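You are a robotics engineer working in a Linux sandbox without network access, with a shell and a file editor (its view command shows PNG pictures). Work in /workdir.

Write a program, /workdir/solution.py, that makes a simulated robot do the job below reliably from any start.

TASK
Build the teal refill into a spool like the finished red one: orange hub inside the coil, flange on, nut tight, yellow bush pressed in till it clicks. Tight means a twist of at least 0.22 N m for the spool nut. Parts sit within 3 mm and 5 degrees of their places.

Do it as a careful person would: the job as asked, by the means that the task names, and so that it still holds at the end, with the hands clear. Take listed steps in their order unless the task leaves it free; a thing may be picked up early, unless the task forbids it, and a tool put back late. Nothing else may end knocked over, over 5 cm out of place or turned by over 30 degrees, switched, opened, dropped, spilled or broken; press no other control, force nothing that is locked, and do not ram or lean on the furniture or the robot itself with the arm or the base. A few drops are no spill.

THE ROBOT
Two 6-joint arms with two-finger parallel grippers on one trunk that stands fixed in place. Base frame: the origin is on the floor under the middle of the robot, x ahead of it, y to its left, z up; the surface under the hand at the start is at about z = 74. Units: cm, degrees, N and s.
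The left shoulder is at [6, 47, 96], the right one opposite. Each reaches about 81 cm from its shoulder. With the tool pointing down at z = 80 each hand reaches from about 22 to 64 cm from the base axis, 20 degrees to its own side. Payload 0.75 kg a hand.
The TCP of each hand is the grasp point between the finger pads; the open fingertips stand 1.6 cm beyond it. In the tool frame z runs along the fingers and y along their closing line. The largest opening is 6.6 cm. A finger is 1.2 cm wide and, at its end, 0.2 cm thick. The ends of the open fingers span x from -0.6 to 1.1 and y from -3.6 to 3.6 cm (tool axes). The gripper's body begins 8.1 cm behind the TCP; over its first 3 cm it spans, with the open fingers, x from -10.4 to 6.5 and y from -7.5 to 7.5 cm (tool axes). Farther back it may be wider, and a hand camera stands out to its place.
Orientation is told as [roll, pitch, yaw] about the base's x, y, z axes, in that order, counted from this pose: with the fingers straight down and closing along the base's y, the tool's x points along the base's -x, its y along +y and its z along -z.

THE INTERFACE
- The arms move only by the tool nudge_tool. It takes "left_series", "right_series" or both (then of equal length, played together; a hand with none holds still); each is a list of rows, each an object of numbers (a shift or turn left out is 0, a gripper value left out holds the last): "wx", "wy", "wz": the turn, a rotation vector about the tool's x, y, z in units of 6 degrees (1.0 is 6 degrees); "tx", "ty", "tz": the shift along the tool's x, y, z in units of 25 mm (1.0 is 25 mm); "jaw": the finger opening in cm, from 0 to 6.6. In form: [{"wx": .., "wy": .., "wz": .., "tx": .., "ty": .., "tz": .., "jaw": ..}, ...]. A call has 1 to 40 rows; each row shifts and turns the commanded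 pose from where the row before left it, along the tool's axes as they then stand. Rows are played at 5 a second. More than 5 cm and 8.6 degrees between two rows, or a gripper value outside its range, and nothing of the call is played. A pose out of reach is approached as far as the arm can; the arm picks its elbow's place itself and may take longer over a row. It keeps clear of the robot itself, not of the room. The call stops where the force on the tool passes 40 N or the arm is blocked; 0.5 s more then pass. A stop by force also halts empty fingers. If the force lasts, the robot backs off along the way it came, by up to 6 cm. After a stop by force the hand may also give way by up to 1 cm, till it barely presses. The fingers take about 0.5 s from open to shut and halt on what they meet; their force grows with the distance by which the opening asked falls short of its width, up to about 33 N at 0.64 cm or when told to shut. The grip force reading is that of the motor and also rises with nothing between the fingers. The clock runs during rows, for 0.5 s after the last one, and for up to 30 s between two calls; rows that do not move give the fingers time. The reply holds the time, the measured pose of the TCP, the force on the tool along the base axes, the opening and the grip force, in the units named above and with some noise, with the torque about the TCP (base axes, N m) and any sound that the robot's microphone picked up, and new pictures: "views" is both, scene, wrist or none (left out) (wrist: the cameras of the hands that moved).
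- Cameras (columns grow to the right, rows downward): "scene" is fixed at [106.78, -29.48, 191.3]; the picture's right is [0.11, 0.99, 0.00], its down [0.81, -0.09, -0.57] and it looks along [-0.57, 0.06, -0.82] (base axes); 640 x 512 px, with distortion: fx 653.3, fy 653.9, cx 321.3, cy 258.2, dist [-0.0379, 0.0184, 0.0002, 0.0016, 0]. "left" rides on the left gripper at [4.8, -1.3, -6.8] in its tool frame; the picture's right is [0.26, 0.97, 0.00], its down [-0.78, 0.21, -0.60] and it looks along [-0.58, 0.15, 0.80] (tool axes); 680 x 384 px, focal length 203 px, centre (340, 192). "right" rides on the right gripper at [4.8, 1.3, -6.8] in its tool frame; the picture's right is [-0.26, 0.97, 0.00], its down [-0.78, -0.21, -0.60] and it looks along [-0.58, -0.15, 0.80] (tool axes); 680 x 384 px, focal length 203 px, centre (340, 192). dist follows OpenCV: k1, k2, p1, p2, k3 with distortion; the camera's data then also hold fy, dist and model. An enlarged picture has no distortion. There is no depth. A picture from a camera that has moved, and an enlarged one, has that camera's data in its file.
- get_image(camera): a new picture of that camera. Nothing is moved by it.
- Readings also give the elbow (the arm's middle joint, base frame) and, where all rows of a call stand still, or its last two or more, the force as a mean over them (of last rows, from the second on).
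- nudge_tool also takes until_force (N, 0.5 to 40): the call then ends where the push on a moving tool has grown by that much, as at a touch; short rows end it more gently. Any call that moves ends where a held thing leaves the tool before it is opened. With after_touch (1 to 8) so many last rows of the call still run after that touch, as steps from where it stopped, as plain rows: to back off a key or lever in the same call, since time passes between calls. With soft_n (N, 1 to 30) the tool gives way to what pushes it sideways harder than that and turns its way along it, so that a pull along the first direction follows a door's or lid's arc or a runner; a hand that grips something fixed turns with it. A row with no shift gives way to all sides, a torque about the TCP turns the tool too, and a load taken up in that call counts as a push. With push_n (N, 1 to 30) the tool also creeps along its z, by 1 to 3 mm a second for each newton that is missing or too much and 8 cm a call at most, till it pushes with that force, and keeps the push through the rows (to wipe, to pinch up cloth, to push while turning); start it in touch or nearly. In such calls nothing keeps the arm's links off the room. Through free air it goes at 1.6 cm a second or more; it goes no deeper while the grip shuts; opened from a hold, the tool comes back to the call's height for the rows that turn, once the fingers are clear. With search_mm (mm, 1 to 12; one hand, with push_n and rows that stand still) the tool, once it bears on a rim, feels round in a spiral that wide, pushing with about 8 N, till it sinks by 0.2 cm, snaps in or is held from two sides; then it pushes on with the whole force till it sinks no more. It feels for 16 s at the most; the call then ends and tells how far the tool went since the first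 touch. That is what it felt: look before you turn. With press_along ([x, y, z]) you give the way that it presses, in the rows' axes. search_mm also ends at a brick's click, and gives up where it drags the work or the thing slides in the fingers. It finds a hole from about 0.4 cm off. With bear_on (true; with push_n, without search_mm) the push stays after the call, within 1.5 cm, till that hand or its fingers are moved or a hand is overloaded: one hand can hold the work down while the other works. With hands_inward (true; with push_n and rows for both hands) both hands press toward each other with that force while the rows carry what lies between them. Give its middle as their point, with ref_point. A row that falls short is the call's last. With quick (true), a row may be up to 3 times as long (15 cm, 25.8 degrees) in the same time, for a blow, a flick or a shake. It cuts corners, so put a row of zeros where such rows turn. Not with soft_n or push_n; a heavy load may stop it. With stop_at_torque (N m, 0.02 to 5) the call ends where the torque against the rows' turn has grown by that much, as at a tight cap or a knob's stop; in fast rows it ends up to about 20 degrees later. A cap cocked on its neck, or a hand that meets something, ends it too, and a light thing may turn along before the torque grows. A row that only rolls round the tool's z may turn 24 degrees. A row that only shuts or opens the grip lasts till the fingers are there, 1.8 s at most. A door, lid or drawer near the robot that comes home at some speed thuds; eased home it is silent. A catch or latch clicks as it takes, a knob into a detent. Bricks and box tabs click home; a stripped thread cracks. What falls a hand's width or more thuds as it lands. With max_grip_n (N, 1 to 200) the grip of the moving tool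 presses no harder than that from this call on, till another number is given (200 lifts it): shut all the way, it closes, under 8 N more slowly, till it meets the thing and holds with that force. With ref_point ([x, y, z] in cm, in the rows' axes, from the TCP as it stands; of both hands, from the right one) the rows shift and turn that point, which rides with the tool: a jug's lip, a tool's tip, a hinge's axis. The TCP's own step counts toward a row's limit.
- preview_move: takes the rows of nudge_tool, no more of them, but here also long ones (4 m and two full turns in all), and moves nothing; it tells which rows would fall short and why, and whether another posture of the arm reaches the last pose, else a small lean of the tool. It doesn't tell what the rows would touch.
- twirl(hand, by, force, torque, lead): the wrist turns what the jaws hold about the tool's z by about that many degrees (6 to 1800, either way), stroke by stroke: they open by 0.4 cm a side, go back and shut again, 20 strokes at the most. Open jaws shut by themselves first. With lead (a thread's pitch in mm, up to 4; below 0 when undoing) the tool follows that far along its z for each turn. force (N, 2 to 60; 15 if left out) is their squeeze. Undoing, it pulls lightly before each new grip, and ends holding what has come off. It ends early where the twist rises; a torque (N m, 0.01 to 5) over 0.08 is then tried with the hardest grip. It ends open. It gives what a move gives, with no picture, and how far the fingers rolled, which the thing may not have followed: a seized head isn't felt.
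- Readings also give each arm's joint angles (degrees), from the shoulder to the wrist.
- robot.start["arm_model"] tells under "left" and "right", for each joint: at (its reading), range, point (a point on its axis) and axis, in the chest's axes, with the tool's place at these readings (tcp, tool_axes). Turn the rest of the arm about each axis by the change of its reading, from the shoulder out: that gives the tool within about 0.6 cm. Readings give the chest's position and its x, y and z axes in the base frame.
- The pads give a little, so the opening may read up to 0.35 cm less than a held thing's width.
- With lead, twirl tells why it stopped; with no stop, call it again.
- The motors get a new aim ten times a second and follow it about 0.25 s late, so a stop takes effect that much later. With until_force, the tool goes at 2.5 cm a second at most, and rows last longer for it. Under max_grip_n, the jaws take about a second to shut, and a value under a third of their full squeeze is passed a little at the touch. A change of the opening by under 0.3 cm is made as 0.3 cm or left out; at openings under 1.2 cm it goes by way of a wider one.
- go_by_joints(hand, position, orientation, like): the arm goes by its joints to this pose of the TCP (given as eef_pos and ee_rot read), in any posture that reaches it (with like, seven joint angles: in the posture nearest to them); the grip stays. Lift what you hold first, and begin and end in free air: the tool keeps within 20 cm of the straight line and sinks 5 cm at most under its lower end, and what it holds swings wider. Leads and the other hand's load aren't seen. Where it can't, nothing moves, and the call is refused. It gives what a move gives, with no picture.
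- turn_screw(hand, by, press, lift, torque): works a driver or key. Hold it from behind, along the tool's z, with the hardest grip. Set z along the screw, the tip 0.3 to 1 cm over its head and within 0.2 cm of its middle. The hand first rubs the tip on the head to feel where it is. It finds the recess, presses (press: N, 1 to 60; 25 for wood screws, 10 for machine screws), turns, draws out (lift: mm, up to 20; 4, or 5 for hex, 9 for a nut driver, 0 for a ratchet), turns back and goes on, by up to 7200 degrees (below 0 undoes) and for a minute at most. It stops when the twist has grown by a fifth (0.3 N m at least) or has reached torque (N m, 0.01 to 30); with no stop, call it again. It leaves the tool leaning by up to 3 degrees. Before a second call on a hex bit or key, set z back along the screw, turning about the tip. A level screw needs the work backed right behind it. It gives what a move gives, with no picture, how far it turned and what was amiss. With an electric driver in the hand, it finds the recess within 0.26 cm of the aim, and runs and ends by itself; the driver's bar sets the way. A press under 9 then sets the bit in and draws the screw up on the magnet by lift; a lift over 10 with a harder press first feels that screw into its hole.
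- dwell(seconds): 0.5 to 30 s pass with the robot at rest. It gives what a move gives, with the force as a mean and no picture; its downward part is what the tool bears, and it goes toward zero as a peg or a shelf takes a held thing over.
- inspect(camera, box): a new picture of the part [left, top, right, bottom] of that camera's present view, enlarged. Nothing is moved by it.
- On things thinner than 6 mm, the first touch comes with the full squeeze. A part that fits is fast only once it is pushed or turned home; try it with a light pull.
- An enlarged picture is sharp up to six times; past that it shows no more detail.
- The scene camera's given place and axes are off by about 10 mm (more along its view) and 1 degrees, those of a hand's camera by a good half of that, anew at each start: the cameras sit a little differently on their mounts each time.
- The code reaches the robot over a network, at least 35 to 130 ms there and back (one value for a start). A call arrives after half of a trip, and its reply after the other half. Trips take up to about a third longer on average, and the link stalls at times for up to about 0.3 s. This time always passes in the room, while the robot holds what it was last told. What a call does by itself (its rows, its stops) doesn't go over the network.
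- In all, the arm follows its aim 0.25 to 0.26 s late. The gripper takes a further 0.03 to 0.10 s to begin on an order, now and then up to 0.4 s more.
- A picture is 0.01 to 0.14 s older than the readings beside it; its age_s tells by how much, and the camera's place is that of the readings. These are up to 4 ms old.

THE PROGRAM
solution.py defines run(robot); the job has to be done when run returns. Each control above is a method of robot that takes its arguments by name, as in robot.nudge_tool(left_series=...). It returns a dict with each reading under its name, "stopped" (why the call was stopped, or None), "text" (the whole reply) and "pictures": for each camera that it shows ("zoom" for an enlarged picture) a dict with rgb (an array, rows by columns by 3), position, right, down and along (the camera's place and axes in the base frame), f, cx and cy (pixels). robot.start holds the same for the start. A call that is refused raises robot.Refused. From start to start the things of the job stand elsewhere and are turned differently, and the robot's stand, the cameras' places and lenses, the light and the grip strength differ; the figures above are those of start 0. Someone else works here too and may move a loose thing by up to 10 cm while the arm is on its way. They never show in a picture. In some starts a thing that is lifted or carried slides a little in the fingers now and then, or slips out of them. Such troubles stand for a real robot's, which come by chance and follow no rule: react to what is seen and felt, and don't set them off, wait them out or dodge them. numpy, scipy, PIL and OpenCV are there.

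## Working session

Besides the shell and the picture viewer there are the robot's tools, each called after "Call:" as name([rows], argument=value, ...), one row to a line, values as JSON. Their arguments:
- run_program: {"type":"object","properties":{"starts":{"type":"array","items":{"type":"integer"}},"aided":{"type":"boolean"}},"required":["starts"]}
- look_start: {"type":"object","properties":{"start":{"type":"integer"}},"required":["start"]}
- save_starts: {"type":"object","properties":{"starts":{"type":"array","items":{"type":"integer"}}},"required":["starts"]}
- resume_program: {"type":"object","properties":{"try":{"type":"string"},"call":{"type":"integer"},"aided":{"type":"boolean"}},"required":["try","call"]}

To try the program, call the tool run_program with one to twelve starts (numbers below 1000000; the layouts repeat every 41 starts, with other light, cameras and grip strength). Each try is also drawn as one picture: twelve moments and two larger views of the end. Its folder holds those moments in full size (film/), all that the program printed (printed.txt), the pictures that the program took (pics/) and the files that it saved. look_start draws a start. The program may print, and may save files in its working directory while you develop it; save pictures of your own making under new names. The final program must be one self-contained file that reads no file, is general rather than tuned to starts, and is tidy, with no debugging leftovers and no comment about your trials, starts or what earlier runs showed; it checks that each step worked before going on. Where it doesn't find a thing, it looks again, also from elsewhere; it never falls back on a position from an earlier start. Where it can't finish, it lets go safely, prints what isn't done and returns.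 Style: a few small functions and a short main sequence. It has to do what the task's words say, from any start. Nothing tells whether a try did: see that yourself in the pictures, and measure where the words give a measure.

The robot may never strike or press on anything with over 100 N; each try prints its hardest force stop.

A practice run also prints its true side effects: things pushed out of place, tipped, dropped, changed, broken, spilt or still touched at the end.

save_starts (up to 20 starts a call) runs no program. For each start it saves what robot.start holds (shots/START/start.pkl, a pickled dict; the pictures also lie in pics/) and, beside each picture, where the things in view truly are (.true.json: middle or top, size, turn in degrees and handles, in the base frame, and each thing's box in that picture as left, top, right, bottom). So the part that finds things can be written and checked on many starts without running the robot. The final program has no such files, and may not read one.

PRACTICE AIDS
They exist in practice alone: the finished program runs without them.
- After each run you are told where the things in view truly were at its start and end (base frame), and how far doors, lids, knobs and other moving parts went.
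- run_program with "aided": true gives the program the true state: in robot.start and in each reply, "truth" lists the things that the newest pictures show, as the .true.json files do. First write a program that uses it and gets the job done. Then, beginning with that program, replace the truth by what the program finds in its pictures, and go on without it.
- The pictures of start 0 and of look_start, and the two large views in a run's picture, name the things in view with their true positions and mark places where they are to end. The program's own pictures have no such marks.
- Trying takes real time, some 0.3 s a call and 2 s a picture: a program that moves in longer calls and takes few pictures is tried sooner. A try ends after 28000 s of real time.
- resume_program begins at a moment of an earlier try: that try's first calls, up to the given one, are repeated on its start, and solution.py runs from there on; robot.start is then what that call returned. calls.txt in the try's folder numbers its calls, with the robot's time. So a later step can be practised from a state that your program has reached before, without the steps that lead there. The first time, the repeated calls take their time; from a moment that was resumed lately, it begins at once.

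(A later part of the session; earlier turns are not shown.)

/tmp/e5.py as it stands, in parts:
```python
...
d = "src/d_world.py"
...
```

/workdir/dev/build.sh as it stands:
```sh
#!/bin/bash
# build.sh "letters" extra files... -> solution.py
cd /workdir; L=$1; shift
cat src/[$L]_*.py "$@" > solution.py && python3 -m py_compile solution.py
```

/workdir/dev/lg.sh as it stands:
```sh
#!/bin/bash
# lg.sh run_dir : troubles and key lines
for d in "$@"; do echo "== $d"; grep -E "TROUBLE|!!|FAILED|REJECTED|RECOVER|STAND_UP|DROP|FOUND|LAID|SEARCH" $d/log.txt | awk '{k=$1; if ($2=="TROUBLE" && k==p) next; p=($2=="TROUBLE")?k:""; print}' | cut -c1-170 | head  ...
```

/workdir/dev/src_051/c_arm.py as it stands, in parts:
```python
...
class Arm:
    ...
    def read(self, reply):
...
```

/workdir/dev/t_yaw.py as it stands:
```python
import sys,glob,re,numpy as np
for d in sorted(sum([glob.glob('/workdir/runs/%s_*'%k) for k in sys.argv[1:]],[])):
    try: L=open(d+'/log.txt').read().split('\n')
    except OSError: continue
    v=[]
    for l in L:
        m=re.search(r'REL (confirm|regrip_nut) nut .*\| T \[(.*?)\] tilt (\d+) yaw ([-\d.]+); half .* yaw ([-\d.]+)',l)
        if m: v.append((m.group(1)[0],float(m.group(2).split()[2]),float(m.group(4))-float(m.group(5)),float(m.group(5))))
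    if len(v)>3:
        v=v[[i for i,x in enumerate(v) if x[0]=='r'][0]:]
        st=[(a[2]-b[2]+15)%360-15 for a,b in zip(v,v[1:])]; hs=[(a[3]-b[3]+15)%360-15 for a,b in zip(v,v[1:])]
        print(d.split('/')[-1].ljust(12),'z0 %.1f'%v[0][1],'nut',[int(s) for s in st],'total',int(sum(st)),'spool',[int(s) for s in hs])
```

```bash
cd /workdir; for d in runs/057_*; do N=40 dev/lg.sh $d 2>&1 | grep -v "snap\|click\|search_mm\|twists\|RECOVER" | cut -c1-120 | head -7; done; python3 dev/t_yaw.py 057 2>&1 | tail -12; cat > dev/best.py <<'E'
import re,sys
L=open(sys.argv[1]+'/log.txt').read().split('\n'); lo,hi=int(sys.argv[2]),int(sys.argv[3])
best={}; out=[]
for l in L:
    m=re.match(r'\[(\d+)\]\s+(fit\d+) (\w+) (\w+) sh([\d.]+) n(\d+)',l)
    if m:
        k=int(m[1]); s=float(m[5])*int(m[6])
        if k not in best: out.append(k); best[k]=(s,l)
        elif s>best[k][0]: best[k]=(s,l)
    else: out.append(l)
for o in out:
    l=best[o][1] if isinstance(o,int) else o
    m=re.match(r'\[(\d+)\]',l)
    if m and lo<=int(m[1])<=hi: print(l[:112])
E
python3 dev/best.py runs/057_start479 0 400 | grep -i "bush" | head -60
```

```text
== runs/057_start434
[196] TROUBLE in pick the flange is not where it was
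[200] SEARCH flange
[227]       REJECTED right half
== runs/057_start438
[139] TROUBLE in pick the flange is not where it was
[143] SEARCH flange
== runs/057_start479
[31] SEARCH bush
[39] TROUBLE in pick the coil is not where it was
[43] SEARCH coil
[279] STAND_UP bush
[281] TROUBLE in stand_up there is no room to set the bush down
[285] SEARCH bush
== runs/057_start554
[31] SEARCH bush
== runs/057_start555
[99] TROUBLE in pick the hub is not where it was
[103] SEARCH hub
== runs/057_start600
[35]   !! nudge_tool {} stopped in row 5 (right hand): the held thing left the tool; the commanded pose is now the measu
[35] TROUBLE in pick the right hand fell short: stopped in row 5 (right hand): the held thing left the tool; the command
[39] SEARCH coil
== runs/057_start601
[116] TROUBLE in pick the hub is not seen in the fingers
[117]   !! nudge_tool {} stopped in row 1 (right hand): the held thing left the tool; the commanded pose is now the meas
[117] TROUBLE in recover the left hand fell short: stopped in row 1 (right hand): the held thing left the tool; the comm
[132] SEARCH hub
== runs/057_start602
[17]       REJECTED left coil
[26]       REJECTED right flange
[39]   !! nudge_tool {} stopped in row 6 (right hand): the held thing left the tool; the commanded pose is now the measu
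[39] TROUBLE in pick the right hand fell short: stopped in row 6 (right hand): the held thing left the tool; the command
[42] SEARCH coil
== runs/057_start637
[191] TROUBLE in pick the nut is not where it was
[195] SEARCH nut
[440] TROUBLE in tighten the nut does not get tight
== runs/057_start638
[30] SEARCH coil
[102] TROUBLE in pick the hub is not where it was
[106] SEARCH hub
== runs/057_start641
[171] SEARCH coil
== runs/057_start642
[76]   !! nudge_tool {} stopped in row 5 (left hand): the held thing left the tool; the commanded pose is now the measur
[76] TROUBLE in pick the left hand fell short: stopped in row 5 (left hand): the held thing left the tool; the commanded
[93] SEARCH hub
057_start434 z0 6.4 nut [319, 319, 307, 139, 3] total 1087 spool [2, 4, 0, 180, 30]
057_start438 z0 6.4 nut [309, 321, 304, 149, 2, 1] total 1086 spool [0, 5, 0, 175, 20, 29]
057_start479 z0 6.4 nut [297, 319, 306, 160, 5] total 1087 spool [1, 6, -1, 161, 25]
057_start554 z0 6.4 nut [283, 321, 305, 174, 4] total 1087 spool [3, 3, 0, 149, 27]
057_start555 z0 6.4 nut [299, 315, 309, 161, 4] total 1088 spool [2, 3, 1, 160, 34]
057_start600 z0 6.4 nut [313, 319, 306, 145, 1] total 1084 spool [1, 3, 0, 176, 21]
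057_start601 z0 6.4 nut [294, 317, 307, 166, 2, 1] total 1087 spool [1, 6, -1, 155, 22, 27]
057_start602 z0 6.4 nut [307, 323, 309, 159, 3, 1] total 1102 spool [3, -1, 0, 163, 18, 15]
057_start637 z0 6.4 nut [288, 324, 304, 167, 1, 1, 0, 2, 0, 1, -1, 1, 0, 0, 0, 1, 0, 0, 0, 0, 0, 0] total 1089 spool [-2, 5, 0, 155, 304, 26, 298, 23, 333, 26, 35, 28, 308, 32, 35, 33, 32, 27, 0, 291, 34, 44]
057_start638 z0 6.4 nut [301, 320, 307, 155, 4] total 1087 spool [2, 2, -1, 168, 25]
057_start641 z0 6.4 nut [312, 317, 307, 147, 4] total 1087 spool [1, 4, -1, 174, 23]
057_start642 z0 6.4 nut [288, 321, 305, 170, 2, 0, 2, -1] total 1087 spool [1, 3, 0, 155, 20, 336, 22, 41]
[13]    fit008 scene bush sh0.31 n55 b0.24 reach1.8 d[ 0.82  1.42 -0.79] tilt[-0.11 -1.01]
[14]    fit009 scene bush sh0.26 n31 b0.24 reach1.8 d[-0.61 -0.41 -0.4 ] tilt[0.29 0.19]
[15]    fit010 scene bush sh0.24 n11 b0.00 reach1.8 d[-0.19 -2.43  2.23] tilt[-0.02  0.17]
[16]    fit011 scene bush sh0.35 n62 b0.38 reach1.8 d[ 1.91  3.49 -0.53] tilt[-0.44 -1.09]
[17]    fit012 scene bush sh0.16 n6 b0.00 reach1.8 d[ 0.05  0.27 -0.51] tilt[ 0.04 -0.09]
[31] SEARCH bush
[33]    fit027 scene bush sh0.27 n43 b0.31 reach2.2 d[-0.78 -2.37  0.82] tilt[-1.24 -0.34]
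[34]    fit033 scene bush sh0.71 n72 b1.00 reach2.2 d[ 4.19  9.47 -1.96] tilt[34.38 83.31]
[279] PUT_ON bush
[279] STAND_UP bush
[281] TROUBLE in stand_up there is no room to set the bush down
[281] TROUBLE in put_on there is no room to set the bush down
[281] RECOVER bush False
[285] SEARCH bush
[287]    fit133 scene bush sh0.71 n72 b1.00 reach2.2 d[ 3.81  8.88 -1.85] tilt[33.75 83.66]
[289] PUT_ON bush
[289] STAND_UP bush
[291] TROUBLE in stand_up there is no room to set the bush down
[291] TROUBLE in put_on there is no room to set the bush down
[291] RECOVER bush False
[293] SEARCH bush
[295]    fit138 scene bush sh0.69 n70 b1.00 reach2.2 d[ 4.26  9.65 -1.56] tilt[33.89 83.56]
[296]    fit143 scene bush sh0.67 n67 b1.00 reach2.2 d[ 4.91 10.82 -4.67] tilt[33.58 84.07]
[297]    fit145 scene bush sh0.26 n45 b0.13 reach2.2 d[-0.16 -1.09  0.39] tilt[-24.16  -3.08]
[300]    fit146 wrist bush sh0.84 n142 b0.91 reach2.2 d[-7.97 -1.62  5.78] tilt[-0.12  0.02]
[301]    fit147 wrist bush sh0.83 n138 b0.87 reach2.2 d[-10.38  -1.64   5.75] tilt[-0.11 -0.06]
[302]    fit148 wrist bush sh0.23 n37 b0.49 reach2.2 d[ 5.54  0.5  -4.27] tilt[-3.71  0.72]
[306]    fit149 wrist bush sh0.96 n52 b1.00 reach2.2 d[-0.62 -0.55 -0.11] tilt[ 0.04 -0.05]
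[307]    fit151 wrist bush sh0.25 n43 b0.27 reach2.2 d[ 0.58 -0.68  0.64] tilt[ 5.49 -1.14]
[308]    fit152 wrist bush sh0.28 n41 b0.55 reach2.2 d[ 1.   -0.92  0.61] tilt[-10.89  -0.96]
[312]    fit156 wrist bush sh0.66 n68 b1.00 reach2.2 d[-5.48  4.11  3.22] tilt[-83.72  42.91]
[313]    fit175 wrist bush sh0.83 n55 b0.96 reach2.2 d[-7.97 -1.91  6.33] tilt[106.64   0.57]
[314]    fit181 wrist bush sh0.41 n60 b0.53 reach2.2 d[ 0.29 -1.29 -0.2 ] tilt[-9.11  9.62]
[315] TROUBLE in search the bush cannot be found
[315] TROUBLE in recover the bush cannot be found
[315] RECOVER bush True
[331] SEARCH bush
[333]    fit197 scene bush sh0.71 n72 b1.00 reach2.2 d[ 4.31  9.51 -1.89] tilt[34.2  83.46]
[335] PUT_ON bush
[335] STAND_UP bush
[337] TROUBLE in stand_up there is no room to set the bush down
[337] TROUBLE in put_on there is no room to set the bush down
[337] RECOVER bush False
[339] SEARCH bush
[341]    fit201 scene bush sh0.70 n71 b1.00 reach2.2 d[ 4.28  9.56 -1.5 ] tilt[34.05 83.56]
[343] PUT_ON bush
[343] STAND_UP bush
[345] TROUBLE in stand_up there is no room to set the bush down
[345] TROUBLE in put_on there is no room to set the bush down
[345] RECOVER bush False
[347] SEARCH bush
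[349]    fit210 scene bush sh0.70 n71 b1.00 reach2.2 d[ 4.34  9.57 -1.92] tilt[34.05 83.56]
[351] PUT_ON bush
[351] STAND_UP bush
[353] TROUBLE in stand_up there is no room to set the bush down
[353] TROUBLE in put_on there is no room to set the bush down
[353] RECOVER bush True
[369] SEARCH bush
[371]    fit228 scene bush sh0.70 n71 b1.00 reach2.2 d[ 4.16  9.34 -1.92] tilt[34.55 83.28]
[373] PUT_ON bush
```

```bash
cd /workdir && dev/build.sh abcdefg && cp solution.py dev/final_058.py && python3 - <<'E'
import cv2,numpy as np,glob
d='runs/057_start479/'
sc=sorted(glob.glob(d+'pics/*_scene.png')); rt=sorted(glob.glob(d+'pics/*_right.png'))+sorted(glob.glob(d+'pics/*_left.png'))
print([s.split('/')[-1] for s in sc+rt])
a=np.hstack([cv2.imread(sc[1]),cv2.imread(sc[-2])])
z=[cv2.resize(cv2.imread(d+'fit%03d.jpg'%k),(426,300)) for k in (33,146,149,156,175,10)]
cv2.imwrite('dev/z.png',np.vstack([a[:,:1278],np.hstack(z[:3]),np.hstack(z[3:])]))
E
```

```text
['000_scene.png', '006_scene.png', '035_scene.png', '051_scene.png', '311_scene.png', '312_scene.png', '317_scene.png', '322_scene.png', '323_scene.png', '326_scene.png', '372_scene.png', '376_scene.png', '377_scene.png', '380_scene.png', '384_scene.png', '385_scene.png', '388_scene.png', '392_scene.png', '393_scene.png', '410_scene.png', '414_scene.png', '415_scene.png', '418_scene.png', '000_right.png', '333_right.png', '341_right.png', '424_right.png', '432_right.png', '000_left.png', '349_left.png']
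```

View /workdir/dev/z.png

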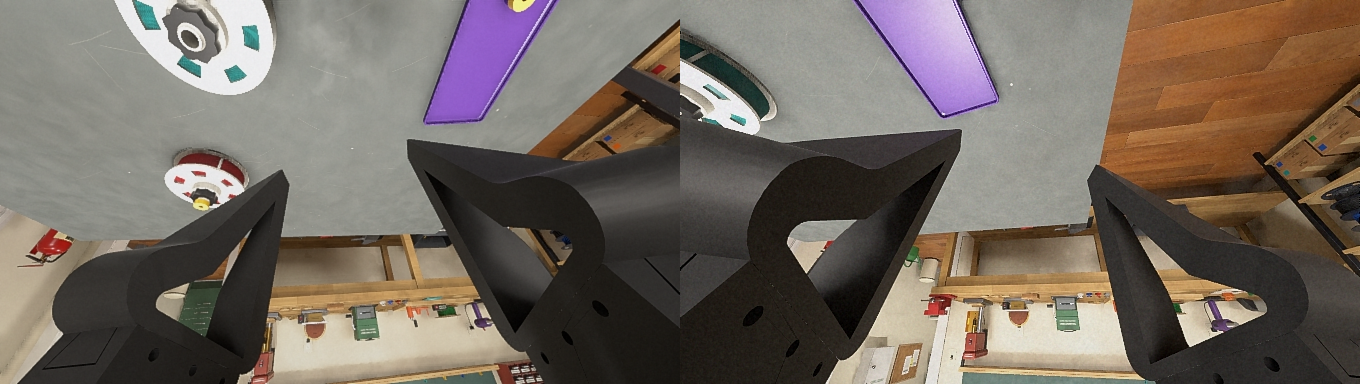

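Call:
run_program(starts=[69])

```text
start 69: the program ran to its end; ended at 399 s after 342 calls; force stops 0; side effects: none; picture: runs/058_start69/film.png
truly, at the start (base frame, cm): empty spool half middle [35.9, -34.6, 77.8], turned 128.0 degrees; teal refill coil middle [39.7, -14.9, 75.8], turned -24.0 degrees; orange hub middle [44.1, 3.0, 76.7], turned -83.0 degrees; top flange middle [42.5, -56.3, 74.9], turned 86.0 degrees; spool nut middle [36.8, 2.0, 75.1], turned -83.0 degrees; yellow bush middle [31.5, 1.3, 75.5], turned -83.0 degrees; purple parts tray middle [38.6, 2.3, 74.7], turned -83.0 degrees; finished red spool middle [64.6, -42.6, 78.3], turned -94.0 degrees
truly, at the end (base frame, cm): empty spool half middle [37.2, -33.8, 77.8], turned -86.0 degrees; teal refill coil middle [37.3, -33.8, 76.2], turned 113.0 degrees; orange hub middle [37.2, -33.8, 77.3], turned 33.0 degrees; top flange middle [37.2, -33.8, 78.9], turned -87.0 degrees; spool nut middle [37.2, -33.8, 80.5], turned 21.0 degrees; yellow bush middle [37.2, -33.8, 81.6], turned -123.0 degrees; purple parts tray middle [38.6, 2.3, 74.7], turned -83.0 degrees; finished red spool middle [64.6, -42.6, 78.3], turned -94.0 degrees
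```

```bash
cd /workdir; dev/lg.sh runs/057_start637 runs/057_start642 | grep twists; grep "REL regrip" runs/057_start637/log.txt | sed 's/.*half \(\[[^]]*\]\).*/\1/' | tr '\n' ' '; grep -c . runs/057_start637/calls.log; grep "roll {" runs/057_start637/log.txt | sed -n 4,42p | cut -c1-110; python3 - <<'E'
import cv2,numpy as np
d='runs/057_start479/pics/'
cv2.imwrite('dev/z.png',np.hstack([cv2.imread(d+x+'.png') for x in ('341_right','349_left')]))
E
```

```text
  twists: | 0.03 | -0.05 | 0.02 | 0.20 | 0.22 | 0.04 0.30 0.27 0.26 0.17 0.22 0.06 | 0.24 | -0.14 -0.03 0.06 0.06 0.19 0.22 0.32 | 0.27 | -0.17 0.03 0.23 0.13 0.21 0.32 0.30 0.22 | -0.00 0.21 0.06 0.28 0.30 0.32 0.26 0.27 | 0.04 0.28 0.40 0.25 0.20 0.17 0.19 | 0.34 | 0.09 0.29 0.19 0.31 0.17 0.25 0.19 | 0.01 -0.01 0.18 0.28 0.34 0.20 0.21 0.34 | -0.04 0.00 0.13 0.11 0.25 0.22 0.37 0.42 0.48 | 0.01 0.25 0.26 0.23 0.16 0.23 0.32 0.08 | -0.06 0.08 0.10 0.22 0.27 0.28 0.24 0.33 | | 0.34 | 0.09 0.23 0.23 0.26 0.37 0.23 0.33 0.34 | 0.04 0.20 0.29 0.36 0.29 0.45 0.30 0.42 0.44 
  twists: | -0.04 | -0.04 | 0.14 | 0.24 | -0.09 0.08 0.22 0.24 0.16 0.47 | 0.44 | -0.02 0.14 0.32 0.30 0.26 0.46 0.41 | 0.03 0.29 0.27 0.34 0.33 0.26 0.30 0.44 0.60 
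[52.5, -33.8] [52.8, -33.6] [53.6, -33.6] [53.3, -33.6] [53.3, -34.0] [53.4, -34.1] [53.9, -33.8] [53.8, -34.0] [54.5, -33.9] [53.3, -34.3] [53.9, -34.2] [55.1, -34.0] [55.8, -34.0] [56.7, -34.3] [57.4, -34.3] [58.9, -34.3] [59.5, -34.4] [60.6, -34.2] [60.9, -34.4] [61.0, -34.1] [61.5, -34.2] [62.2, -34.3] 478
[318]    roll {'push_n': 12} q6 163.1 twist 0.20 z 81.97 [-5.7, -2.3, 13.2]
[328]    roll {'push_n': 12} q6 163.1 twist 0.22 z 82.05 [7.9, 1.4, 14.4]
[339]    roll {'push_n': 14} q6 -148.0 twist 0.04 z 82.42 [-5.7, -1.4, 18.3]
[340]    roll {'push_n': 16} q6 -145.4 twist 0.30 z 82.39 [-9.2, -2.3, 16.5]
[341]    roll {'push_n': 18} q6 -141.4 twist 0.27 z 82.38 [0.1, 0.0, 20.8]
[342]    roll {'push_n': 20} q6 -138.1 twist 0.26 z 82.34 [-5.4, -1.6, 22.1]
[343]    roll {'push_n': 22} q6 -133.5 twist 0.17 z 82.19 [0.4, 0.6, 24.7]
[344]    roll {'push_n': 22} q6 -129.4 twist 0.22 z 81.95 [-7.1, -2.1, 24.0]
[345]    roll {'push_n': 22} q6 -124.2 twist 0.06 z 81.50 [2.0, 1.3, 23.2]
[354]    roll {'push_n': 12} q6 163.8 twist 0.24 z 81.90 [5.2, 2.0, 15.2]
[364]    roll {'push_n': 14} q6 -136.9 twist -0.14 z 82.24 [-14.3, -3.5, 18.4]
[365]    roll {'push_n': 16} q6 -133.5 twist -0.03 z 82.15 [-5.1, -1.7, 17.4]
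[366]    roll {'push_n': 18} q6 -130.2 twist 0.06 z 82.01 [-7.7, -2.0, 20.3]
[367]    roll {'push_n': 20} q6 -126.2 twist 0.06 z 81.93 [3.2, 1.8, 22.6]
[368]    roll {'push_n': 22} q6 -122.9 twist 0.19 z 81.87 [3.0, 0.9, 23.7]
[369]    roll {'push_n': 22} q6 -119.2 twist 0.22 z 81.79 [-11.6, -3.7, 23.5]
[370]    roll {'push_n': 22} q6 -115.9 twist 0.32 z 81.68 [-1.0, -0.8, 27.2]
[382]    roll {'push_n': 12} q6 163.7 twist 0.27 z 81.84 [4.4, 1.2, 17.5]
[395]    roll {'push_n': 14} q6 -139.4 twist -0.17 z 82.25 [-9.5, -3.1, 19.6]
[396]    roll {'push_n': 16} q6 -136.7 twist 0.03 z 82.11 [-11.9, -3.2, 16.3]
[397]    roll {'push_n': 18} q6 -133.5 twist 0.23 z 82.04 [-10.8, -2.8, 19.3]
[398]    roll {'push_n': 20} q6 -129.6 twist 0.13 z 82.02 [-3.0, -1.1, 23.0]
[399]    roll {'push_n': 22} q6 -125.7 twist 0.21 z 81.94 [-4.0, -2.1, 24.5]
[400]    roll {'push_n': 22} q6 -122.0 twist 0.32 z 81.88 [-1.9, -0.6, 26.3]
[401]    roll {'push_n': 22} q6 -117.7 twist 0.30 z 81.78 [-9.7, -3.5, 22.5]
[402]    roll {'push_n': 22} q6 -113.8 twist 0.22 z 81.55 [1.4, -0.4, 25.5]
[415]    roll {'push_n': 14} q6 -158.0 twist -0.00 z 82.28 [-3.8, -1.5, 13.7]
[416]    roll {'push_n': 16} q6 -155.4 twist 0.21 z 82.30 [-8.0, -1.6, 17.6]
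[417]    roll {'push_n': 18} q6 -151.3 twist 0.06 z 82.23 [0.3, 0.5, 22.0]
[418]    roll {'push_n': 20} q6 -147.8 twist 0.28 z 82.20 [1.4, 0.5, 23.3]
[419]    roll {'push_n': 22} q6 -144.8 twist 0.30 z 82.16 [-8.0, -2.5, 23.3]
[420]    roll {'push_n': 22} q6 -141.0 twist 0.32 z 81.93 [-5.5, -2.5, 24.6]
[421]    roll {'push_n': 22} q6 -136.6 twist 0.26 z 81.83 [-4.7, -1.9, 25.3]
[422]    roll {'push_n': 22} q6 -132.2 twist 0.27 z 81.57 [-2.7, -1.3, 24.7]
[432]    roll {'push_n': 14} q6 -123.6 twist 0.04 z 82.19 [-11.4, -2.3, 18.2]
[433]    roll {'push_n': 16} q6 -121.1 twist 0.28 z 82.20 [-4.5, -2.0, 18.3]
[434]    roll {'push_n': 18} q6 -118.0 twist 0.40 z 82.15 [-7.6, -3.1, 20.2]
[435]    roll {'push_n': 20} q6 -113.1 twist 0.25 z 82.11 [0.7, 0.0, 22.8]
[436]    roll {'push_n': 22} q6 -108.9 twist 0.20 z 82.06 [-6.7, -2.0, 24.2]
```

View /workdir/dev/z.png

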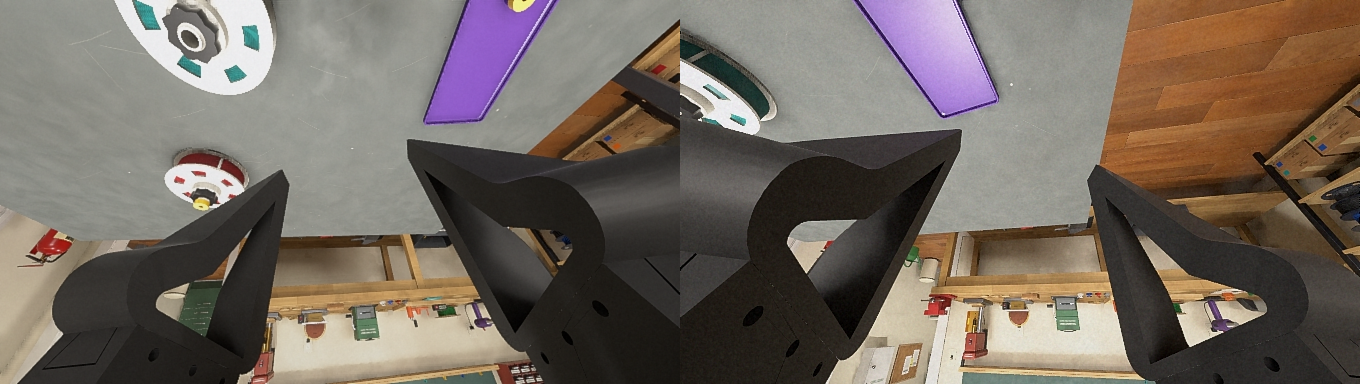

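```bash
cd /workdir; wc -l src/*.py; cat dev/build.sh; cat src/a_head.py src/b_vision.py
```

```text
   68 src/a_head.py
  263 src/b_vision.py
  174 src/c_arm.py
  243 src/d_world.py
   86 src/e_survey.py
  318 src/f_grip.py
  310 src/g_job.py
 1462 total
#!/bin/bash
# build.sh "letters" extra files... -> solution.py
cd /workdir; L=$1; shift
cat src/[$L]_*.py "$@" > solution.py && python3 -m py_compile solution.py
"""Builds the teal refill into a spool: coil, hub, flange, nut and bush go onto the spool half in that order.

Lengths are in cm. A pose is a 4 x 4 matrix; a part's frame has its origin in the middle of its underside.
"""
import contextlib
import itertools
import re

import cv2
import numpy as np
from numpy.linalg import inv, norm
from scipy.spatial.distance import cdist
from scipy.spatial.transform import Rotation

UP = np.array([0.0, 0.0, 1.0])
TOOL_DOWN = np.diag([-1.0, 1.0, -1.0])
TABLE_Z = 74.0


class Trouble(Exception):
    """A step that could not be done."""


def require(condition, what):
    if not condition:
        raise Trouble(what)


def make_pose(position=(0, 0, 0), rotation=np.eye(3)):
    pose = np.eye(4)
    pose[:3, :3], pose[:3, 3] = rotation, position
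    return pose


def turn(rotvec):
    return Rotation.from_rotvec(rotvec).as_matrix()


def apply(pose, points):
    return np.asarray(points, float) @ pose[:3, :3].T + pose[:3, 3]


def unit(v):
    return v / (norm(v, axis=-1, keepdims=True) + 1e-12)


def swing(a, b):
    """The smallest rotation vector that takes direction a to direction b."""
    axis = np.cross(unit(a), unit(b))
    return unit(axis) * np.arctan2(norm(axis), unit(a) @ unit(b))


def angle(a, b):
    return np.degrees(norm(swing(a, b)))


def wrap(degrees, period):
    return (degrees + period / 2) % period - period / 2


def difference(goal, pose):
    """The shift and the rotation vector that take pose to goal."""
    return np.r_[goal[:3, 3] - pose[:3, 3], Rotation.from_matrix(goal[:3, :3] @ pose[:3, :3].T).as_rotvec()]


def raised(pose, height):
    return make_pose(height * UP) @ pose


# ---------------------------------------------------------------- shapes

class Shape:
    """A turned part: the rings (r, z) that show as edges, the mouth of its bore first; the tubes
    (r in, r out, z0, z1) it is made of; its upright walls (r, z0, z1); the levels of its lobed outline;
    and the rims (r, z) that show only against what lies behind them."""

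    def __init__(self, rings, tubes, walls=(), lobes=(), rims=()):
        self.rings, self.tubes, self.walls, self.lobes, self.rims = rings, tubes, walls, lobes, rims
        self.radius = NUT_LOBE if lobes else max(r for r, _ in rings)
        self.height = rings[0][1]
        self.spin = 30 if lobes else 1

    def hides(self, points, eye, slack=0.04):
        """Which points (in the part's frame) the part hides from the eye."""
        hidden, ray = np.zeros(len(points), bool), eye - points
        rise = np.where(np.abs(ray[:, 2]) < 1e-6, 1e-6, ray[:, 2])
        nearest = -(points[:, :2] * ray[:, :2]).sum(1) / ((ray[:, :2] ** 2).sum(1) + 1e-9)
        for inner, outer, low, high in self.tubes:
            ends = np.sort(np.clip((np.array([[low + slack], [high - slack]]) - points[:, 2]) / rise, 0, 1), axis=0)
            at = np.vstack([ends, np.clip(nearest, *ends)])
            radii = norm(points[:, :2] + at[..., None] * ray[:, :2], axis=2)
            hidden |= (ends[1] > ends[0]) & (radii[2] < outer - slack) & (radii[:2].max(0) > inner + slack)
        return hidden

    def outline(self, eye):
        """Points and tangents of the edges that the eye sees, in the part's frame, and which are of the bore."""
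        points, tangents = [], []
        for r, z in [*self.rings, *self.rims]:
            a = np.linspace(0, 2 * np.pi, int(40 + 14 * r), endpoint=False)
            if (r, z) in self.rims:
                a = a[eye[0] * np.cos(a) + eye[1] * np.sin(a) < r]
            points.append(np.c_[r * np.cos(a), r * np.sin(a), np.full(len(a), z)])
            tangents.append(np.c_[-np.sin(a), np.cos(a), 0 * a])
        for r, low, high in self.walls:
            if np.hypot(*eye[:2]) > 1.1 * r:
                for sign in (-1, 1):
                    a = np.arctan2(eye[1], eye[0]) + sign * np.arccos(r / np.hypot(*eye[:2]))
                    z = np.linspace(low, high, int(5 + 3 * (high - low)))[1:-1]
                    points.append(np.c_[np.full((len(z), 2), [r * np.cos(a), r * np.sin(a)]), z])
                    tangents.append(np.tile(UP, (len(z), 1)))
        for z in self.lobes:
            a = np.arange(17) * np.pi / 8
            corners = np.c_[np.cos(a), np.sin(a), 0 * a] * np.resize([NUT_LOBE, NUT_VALLEY], 17)[:, None] + z * UP
            for share in (0.2, 0.35, 0.5, 0.65, 0.8):
                points.append(corners[:-1] + share * np.diff(corners, axis=0))
                tangents.append(unit(np.diff(corners, axis=0)))
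        bore = np.arange(sum(map(len, points))) < len(points[0])
        points, tangents = np.vstack(points), np.vstack(tangents)
        seen = ~self.hides(points, eye)
        return points[seen], tangents[seen], bore[seen]


class Fingers:
    """The two fingers at an opening, in the tool's frame."""

    radius, spin, lobes = 3.5, 1, ()

    def __init__(self, gap):
        self.gap = gap

    def corners(self, sign, length):
        """The finger's corners at its tip and so far behind it: inner near, inner far, outer near, outer far."""
        tip = np.array([[0.82, 0, 1.6], [-0.15, 0, 1.6], [0.82, 0.28, 1.6], [-0.15, 0.28, 1.6]])
        taper = np.array([[0.2, 0.092, -1], [-0.353, 0.092, -1], [0.197, 0.418, -1], [-0.353, 0.418, -1]])
        return (np.vstack([tip, tip + length * taper]) + [0, self.gap / 2, 0]) * [1, sign, 1]

    def outline(self, eye):
        share = np.linspace(0.1, 0.9, 18)[:, None]
        lines = [self.corners(sign, 2.0)[pair] for sign in (-1, 1) for pair in ([0, 1], [1, 5], [2, 6])]
        points = np.vstack([a + share * (b - a) for a, b in lines])
        return points, np.repeat([unit(b - a) for a, b in lines], len(share), axis=0), points[:, 2] > 1.59


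NUT_LOBE, NUT_VALLEY = 2.3, 1.96
SHAPES = {
    "half": Shape([(0.735, 7.6), (7, 0.4), (2.65, 0.4)],
                  [(0, 7, 0, 0.4), (0, 2.6, 0.3, 0.85), (0.735, 1.1, 0.7, 7.5)], [(1.1, 1.0, 7.2)]),
    "coil": Shape([(2.7, 3.62), (2.95, 3.62), (2.7, -0.02), (6.19, 0.05)],
                  [(2.7, 6.15, 0, 3.6)], [(6.2, 0, 3.6)], rims=[(6.18, 3.55)]),
    "hub": Shape([(1.15, 4.6), (2.62, 3), (2.62, 0), (1.7, 3), (1.7, 4.6), (1.15, 0)],
                 [(1.15, 2.62, 0, 3), (1.15, 1.7, 2.9, 4.6)], [(2.62, 0, 3), (1.7, 3, 4.6)]),
    "flange": Shape([(1.75, 1.73), (7, 0.4), (2.5, 0.4), (2.5, 1.73)], [(1.75, 7, 0, 0.4), (1.75, 2.5, 0.3, 1.73)]),
    "nut": Shape([(1.125, 1.4), (1.125, 0)], [(1.125, 2.1, 0, 1.4)], lobes=(1.4, 0)),
    "bush": Shape([(0.4, 2), (1.25, 2), (1.25, 1), (0.7, 1), (0.6, 0), (0.4, 0)],
                  [(0.4, 1.25, 1, 2), (0.4, 0.6, 0, 1.1)], [(1.25, 1, 2), (0.7, 0.2, 1)]),
}


# ---------------------------------------------------------------- pictures

def without_windings(tone):
    """Paints the coil in one colour, so that its windings are not taken for edges."""
    red, green, blue = cv2.split(cv2.GaussianBlur(tone, (0, 0), 0.7))
    teal = np.clip(((np.minimum(green, blue) - red) / green - 0.06) / 0.09, 0, 1)[..., None]
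    return tone + teal * (np.float32([110, 190, 185]) - tone)


class Picture:
    """A picture with its camera. The pose's axes are the picture's right, its down and the line of sight."""

    def __init__(self, data, pose=None):
        self.pose = self.pose_of(data) if pose is None else pose
        self.rgb = np.asarray(data["rgb"])
        self.size = np.array(self.rgb.shape[1::-1])
        self.f, self.centre = data["f"], np.array([data["cx"], data["cy"]], float) - 0.5
        self.k1, self.k2 = data.get("dist", (0, 0))[:2]
        self.tone = cv2.GaussianBlur(without_windings(16 * np.sqrt(self.rgb.astype(np.float32) + 8)), (0, 0), 0.9)
        self.covered = np.zeros(self.rgb.shape[:2], np.uint8)

    @staticmethod
    def pose_of(data):
        return make_pose(data["position"],
                         Rotation.from_matrix(np.c_[data["right"], data["down"], data["along"]]).as_matrix())

    @property
    def eye(self):
        return self.pose[:3, 3]

    def project(self, points):
        local = (points - self.eye) @ self.pose[:3, :3]
        flat = local[..., :2] / np.maximum(local[..., 2:], 0.05)
        r2 = np.minimum((flat ** 2).sum(-1, keepdims=True), 1)
        return self.centre + self.f * flat * (1 + self.k1 * r2 + self.k2 * r2 ** 2)

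    def on_level(self, pixels, z):
        """Where the rays through these pixels meet the level z."""
        flat = (np.asarray(pixels, float) - self.centre) / self.f
        r2 = (flat ** 2).sum(-1, keepdims=True)
        flat = flat / (1 + self.k1 * r2 + self.k2 * r2 ** 2)
        rays = np.concatenate([flat, np.ones_like(r2)], -1) @ self.pose[:3, :3].T
        return self.eye + rays * (z - self.eye[2]) / np.minimum(rays[..., 2:], -1e-3)

    def shows(self, pixels, margin=3):
        inside = ((pixels > margin) & (pixels < self.size - 1 - margin)).all(-1)
        at = np.clip(pixels, 0, self.size - 1).astype(int)
        return inside & (self.covered[at[..., 1], at[..., 0]] == 0)

    def cover(self, corners):
        """Marks the hull of these points as not to be looked at."""
        hull = cv2.convexHull(np.clip(self.project(corners), -9000, 9000).astype(np.int32))
        cv2.fillConvexPoly(self.covered, hull, 1)

    def edges(self, pixels, normals, width):
        """Offset and strength of the best edge within width pixels along each normal."""
        steps = np.arange(-width - 1, width + 1.01, 0.5)
        across = normals[:, ::-1] * [-1, 1]
        profile = 0
        for side in (-1.5, 0, 1.5):
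            at = ((pixels + side * across)[:, None] + steps[:, None] * normals[:, None]).astype(np.float32)
            profile = profile + cv2.remap(self.tone, at[..., 0], at[..., 1], cv2.INTER_LINEAR,
                                          borderMode=cv2.BORDER_REPLICATE) / 3
        slope = norm(profile[:, 2:] - profile[:, :-2], axis=2)
        before, here, after = slope[:, :-2], slope[:, 1:-1], slope[:, 2:]
        merit = ((here >= before) & (here > after)) * np.sqrt(here) * np.exp(-(steps[2:-2] / width) ** 2)
        pick = np.arange(len(pixels)), merit.argmax(1)
        fine = 0.25 * (before - after)[pick] / np.minimum((before - 2 * here + after)[pick], -1e-6)
        return steps[2:-2][pick[1]] + np.clip(fine, -0.25, 0.25), here[pick] * (merit[pick] > 0)

    def edge_maps(self, shrink):
        """For eight directions, how much each place of the shrunken picture looks like an edge across it."""
        small = cv2.resize(self.tone, None, fx=1 / shrink, fy=1 / shrink, interpolation=cv2.INTER_AREA)
        gx, gy = cv2.Sobel(small, cv2.CV_32F, 1, 0) / 8, cv2.Sobel(small, cv2.CV_32F, 0, 1) / 8
        slopes = [norm(gx * np.cos(a) + gy * np.sin(a), axis=2) for a in np.arange(8) * np.pi / 8]
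        maps = []
        for k in range(8):
            clear = np.maximum(slopes[k] - 2 * slopes[(k + 4) % 8], 0).astype(np.float32)
            maps.append(np.pad(cv2.GaussianBlur(clear / (clear + 6), (0, 0), 0.9), 1))
        return np.array(maps)


class Fit:
    """A pose fitted to a picture: the share and number of its edge points that were found, the share of
    those at the bore, and the pose's covariance."""

    def __init__(self, pose, share=0.0, count=0, bore=0.0, covariance=None):
        self.pose, self.share, self.count, self.bore, self.covariance = pose, share, count, bore, covariance
        self.good, self.merit = share > 0.42 and count > 35, share * count * (1 + bore)


def visible_outline(picture, shape, pose, blockers, width=0):
    """The edge points that the picture shows: in the part's frame, as pixels, their normals, which are the bore's.
    Of two edges that run within width pixels of each other, the later one is left out."""
    points, tangents, bore = shape.outline(apply(inv(pose), picture.eye))
    world = apply(pose, points)
    pixels = picture.project(world)
    keep = picture.shows(pixels)
    for other, other_pose in blockers:
        keep &= ~other.hides(apply(inv(other_pose), world), apply(inv(other_pose), picture.eye), -0.03)
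    along = unit(picture.project(apply(pose, points + 0.01 * tangents)) - pixels)
    normals, spacing = along[:, ::-1] * [1, -1], 0.17 * picture.f / norm(pose[:3, 3] - picture.eye)
    apart = pixels[:, None] - pixels
    twins = (np.abs((apart * normals[:, None]).sum(2)) < width) & (np.abs((apart * along[:, None]).sum(2)) < spacing)
    twins &= (cdist(points, points) > 0.4) & keep
    keep &= ~np.tril(twins).any(1)
    return points[keep], pixels[keep], normals[keep], bore[keep]


def refine(picture, shape, pose, sigma, blockers, widths):
    """Fits the shape's edges to the picture's. sigma: how far the pose may be off (cm, degrees of tilt)."""
    expected = pose
    axes = np.kron(np.eye(2), pose[:3, :3])
    stiffness = axes / np.r_[[sigma[0]] * 3, np.radians([sigma[1], sigma[1], shape.spin])] ** 2 @ axes.T
    for width in widths:
        points, pixels, normals, bore = visible_outline(picture, shape, pose, blockers, width + 1)
        if len(points) < 12:
            return Fit(pose)
        offset, strength = picture.edges(pixels, normals, width)
        targets, trust = pixels + offset[:, None] * normals, strength ** 2 / (strength ** 2 + 16)
        for _ in range(4):
            world = apply(pose, points)
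            now = picture.project(world)
            miss = ((targets - now) * normals).sum(1)
            slope = np.stack([((picture.project(world + e) - now) * normals).sum(1) for e in 1e-3 * np.eye(3)], 1) * 1e3
            jacobian = np.c_[slope, np.cross(world - pose[:3, 3], slope)]
            weight = trust / (1 + (miss / (0.4 * width)) ** 2) ** 2
            normal = jacobian.T @ (weight[:, None] * jacobian) + stiffness
            step = np.linalg.solve(normal, jacobian.T @ (weight * miss) + stiffness @ difference(expected, pose))
            pose = make_pose(pose[:3, 3] + step[:3], turn(step[3:]) @ pose[:3, :3])
    found = (np.abs(miss) < 0.8) & (strength > 2.5)
    return Fit(pose, found.mean(), int(found.sum()), found[bore].sum() / max(bore.sum(), 8), inv(normal))


def candidates(picture, shape, pose, reach, depth, blockers, count=4):
    """The poses within reach (across the view) and depth (along it) whose edges match the picture best."""
    sight = pose[:3, 3] - picture.eye
    distance = norm(sight)
    zoom = picture.f / max(sight @ picture.pose[:3, 2], 1.0)
    shrink = max(1.0, reach * zoom / 22, min(shape.radius / 45, reach / 4) * zoom)
    maps, step = picture.edge_maps(shrink), 1.4 * shrink / zoom
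    grid = np.arange(-np.ceil(reach / step), np.ceil(reach / step) + 1) * step
    first = unit(np.cross(sight, picture.pose[:3, 1]))
    across = (grid[:, None, None] * first + grid[:, None] * np.cross(unit(sight), first)).reshape(-1, 3)
    levels = int(np.ceil(depth * shape.radius / distance / step))
    scored = []
    for spin in np.radians(np.arange(0, 45, 7.5) if shape.lobes else [0]):
        spun = pose @ make_pose(rotation=turn(spin * UP))
        points, _, normals, _ = visible_outline(picture, shape, spun, blockers)
        if len(points) < 12:
            continue
        thin = slice(None, None, 1 + len(points) // 160)
        bins = np.round(np.arctan2(normals[thin, 1], normals[thin, 0]) / np.pi * 8).astype(int) % 8
        for farther in np.linspace(-depth, depth, 2 * levels + 1):
            shifts = across + farther * unit(sight)
            pixels = picture.project(apply(spun, points[thin]) + shifts[:, None])
            at = np.clip((pixels + 0.5) / shrink + 1, 0, np.array(maps.shape[:0:-1]) - 1).astype(int)
            score = maps[bins, at[..., 1], at[..., 0]].mean(1)
            scored += [(score[k], make_pose(shifts[k]) @ spun) for k in np.argsort(-score)[:12]]
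    best = []
    for _, candidate in sorted(scored, key=lambda entry: -entry[0]):
        if len(best) < count and all(norm(candidate[:3, 3] - other[:3, 3]) > 2 * step for other in best):
            best.append(candidate)
    return best, shrink


def locate(picture, shape, pose, reach, depth, tilt, blockers=()):
    """Finds the shape near an expected pose."""
    starts, shrink = candidates(picture, shape, pose, reach, depth, blockers)
    widths = [w for w in shrink * np.array([4, 3, 2, 1.2]) if w > 3] + [3, 2, 1.5]
    fits = [refine(picture, shape, start, (max(reach, depth), tilt), blockers, widths) for start in [pose] + starts]
    return max(fits, key=lambda fit: fit.merit)
```

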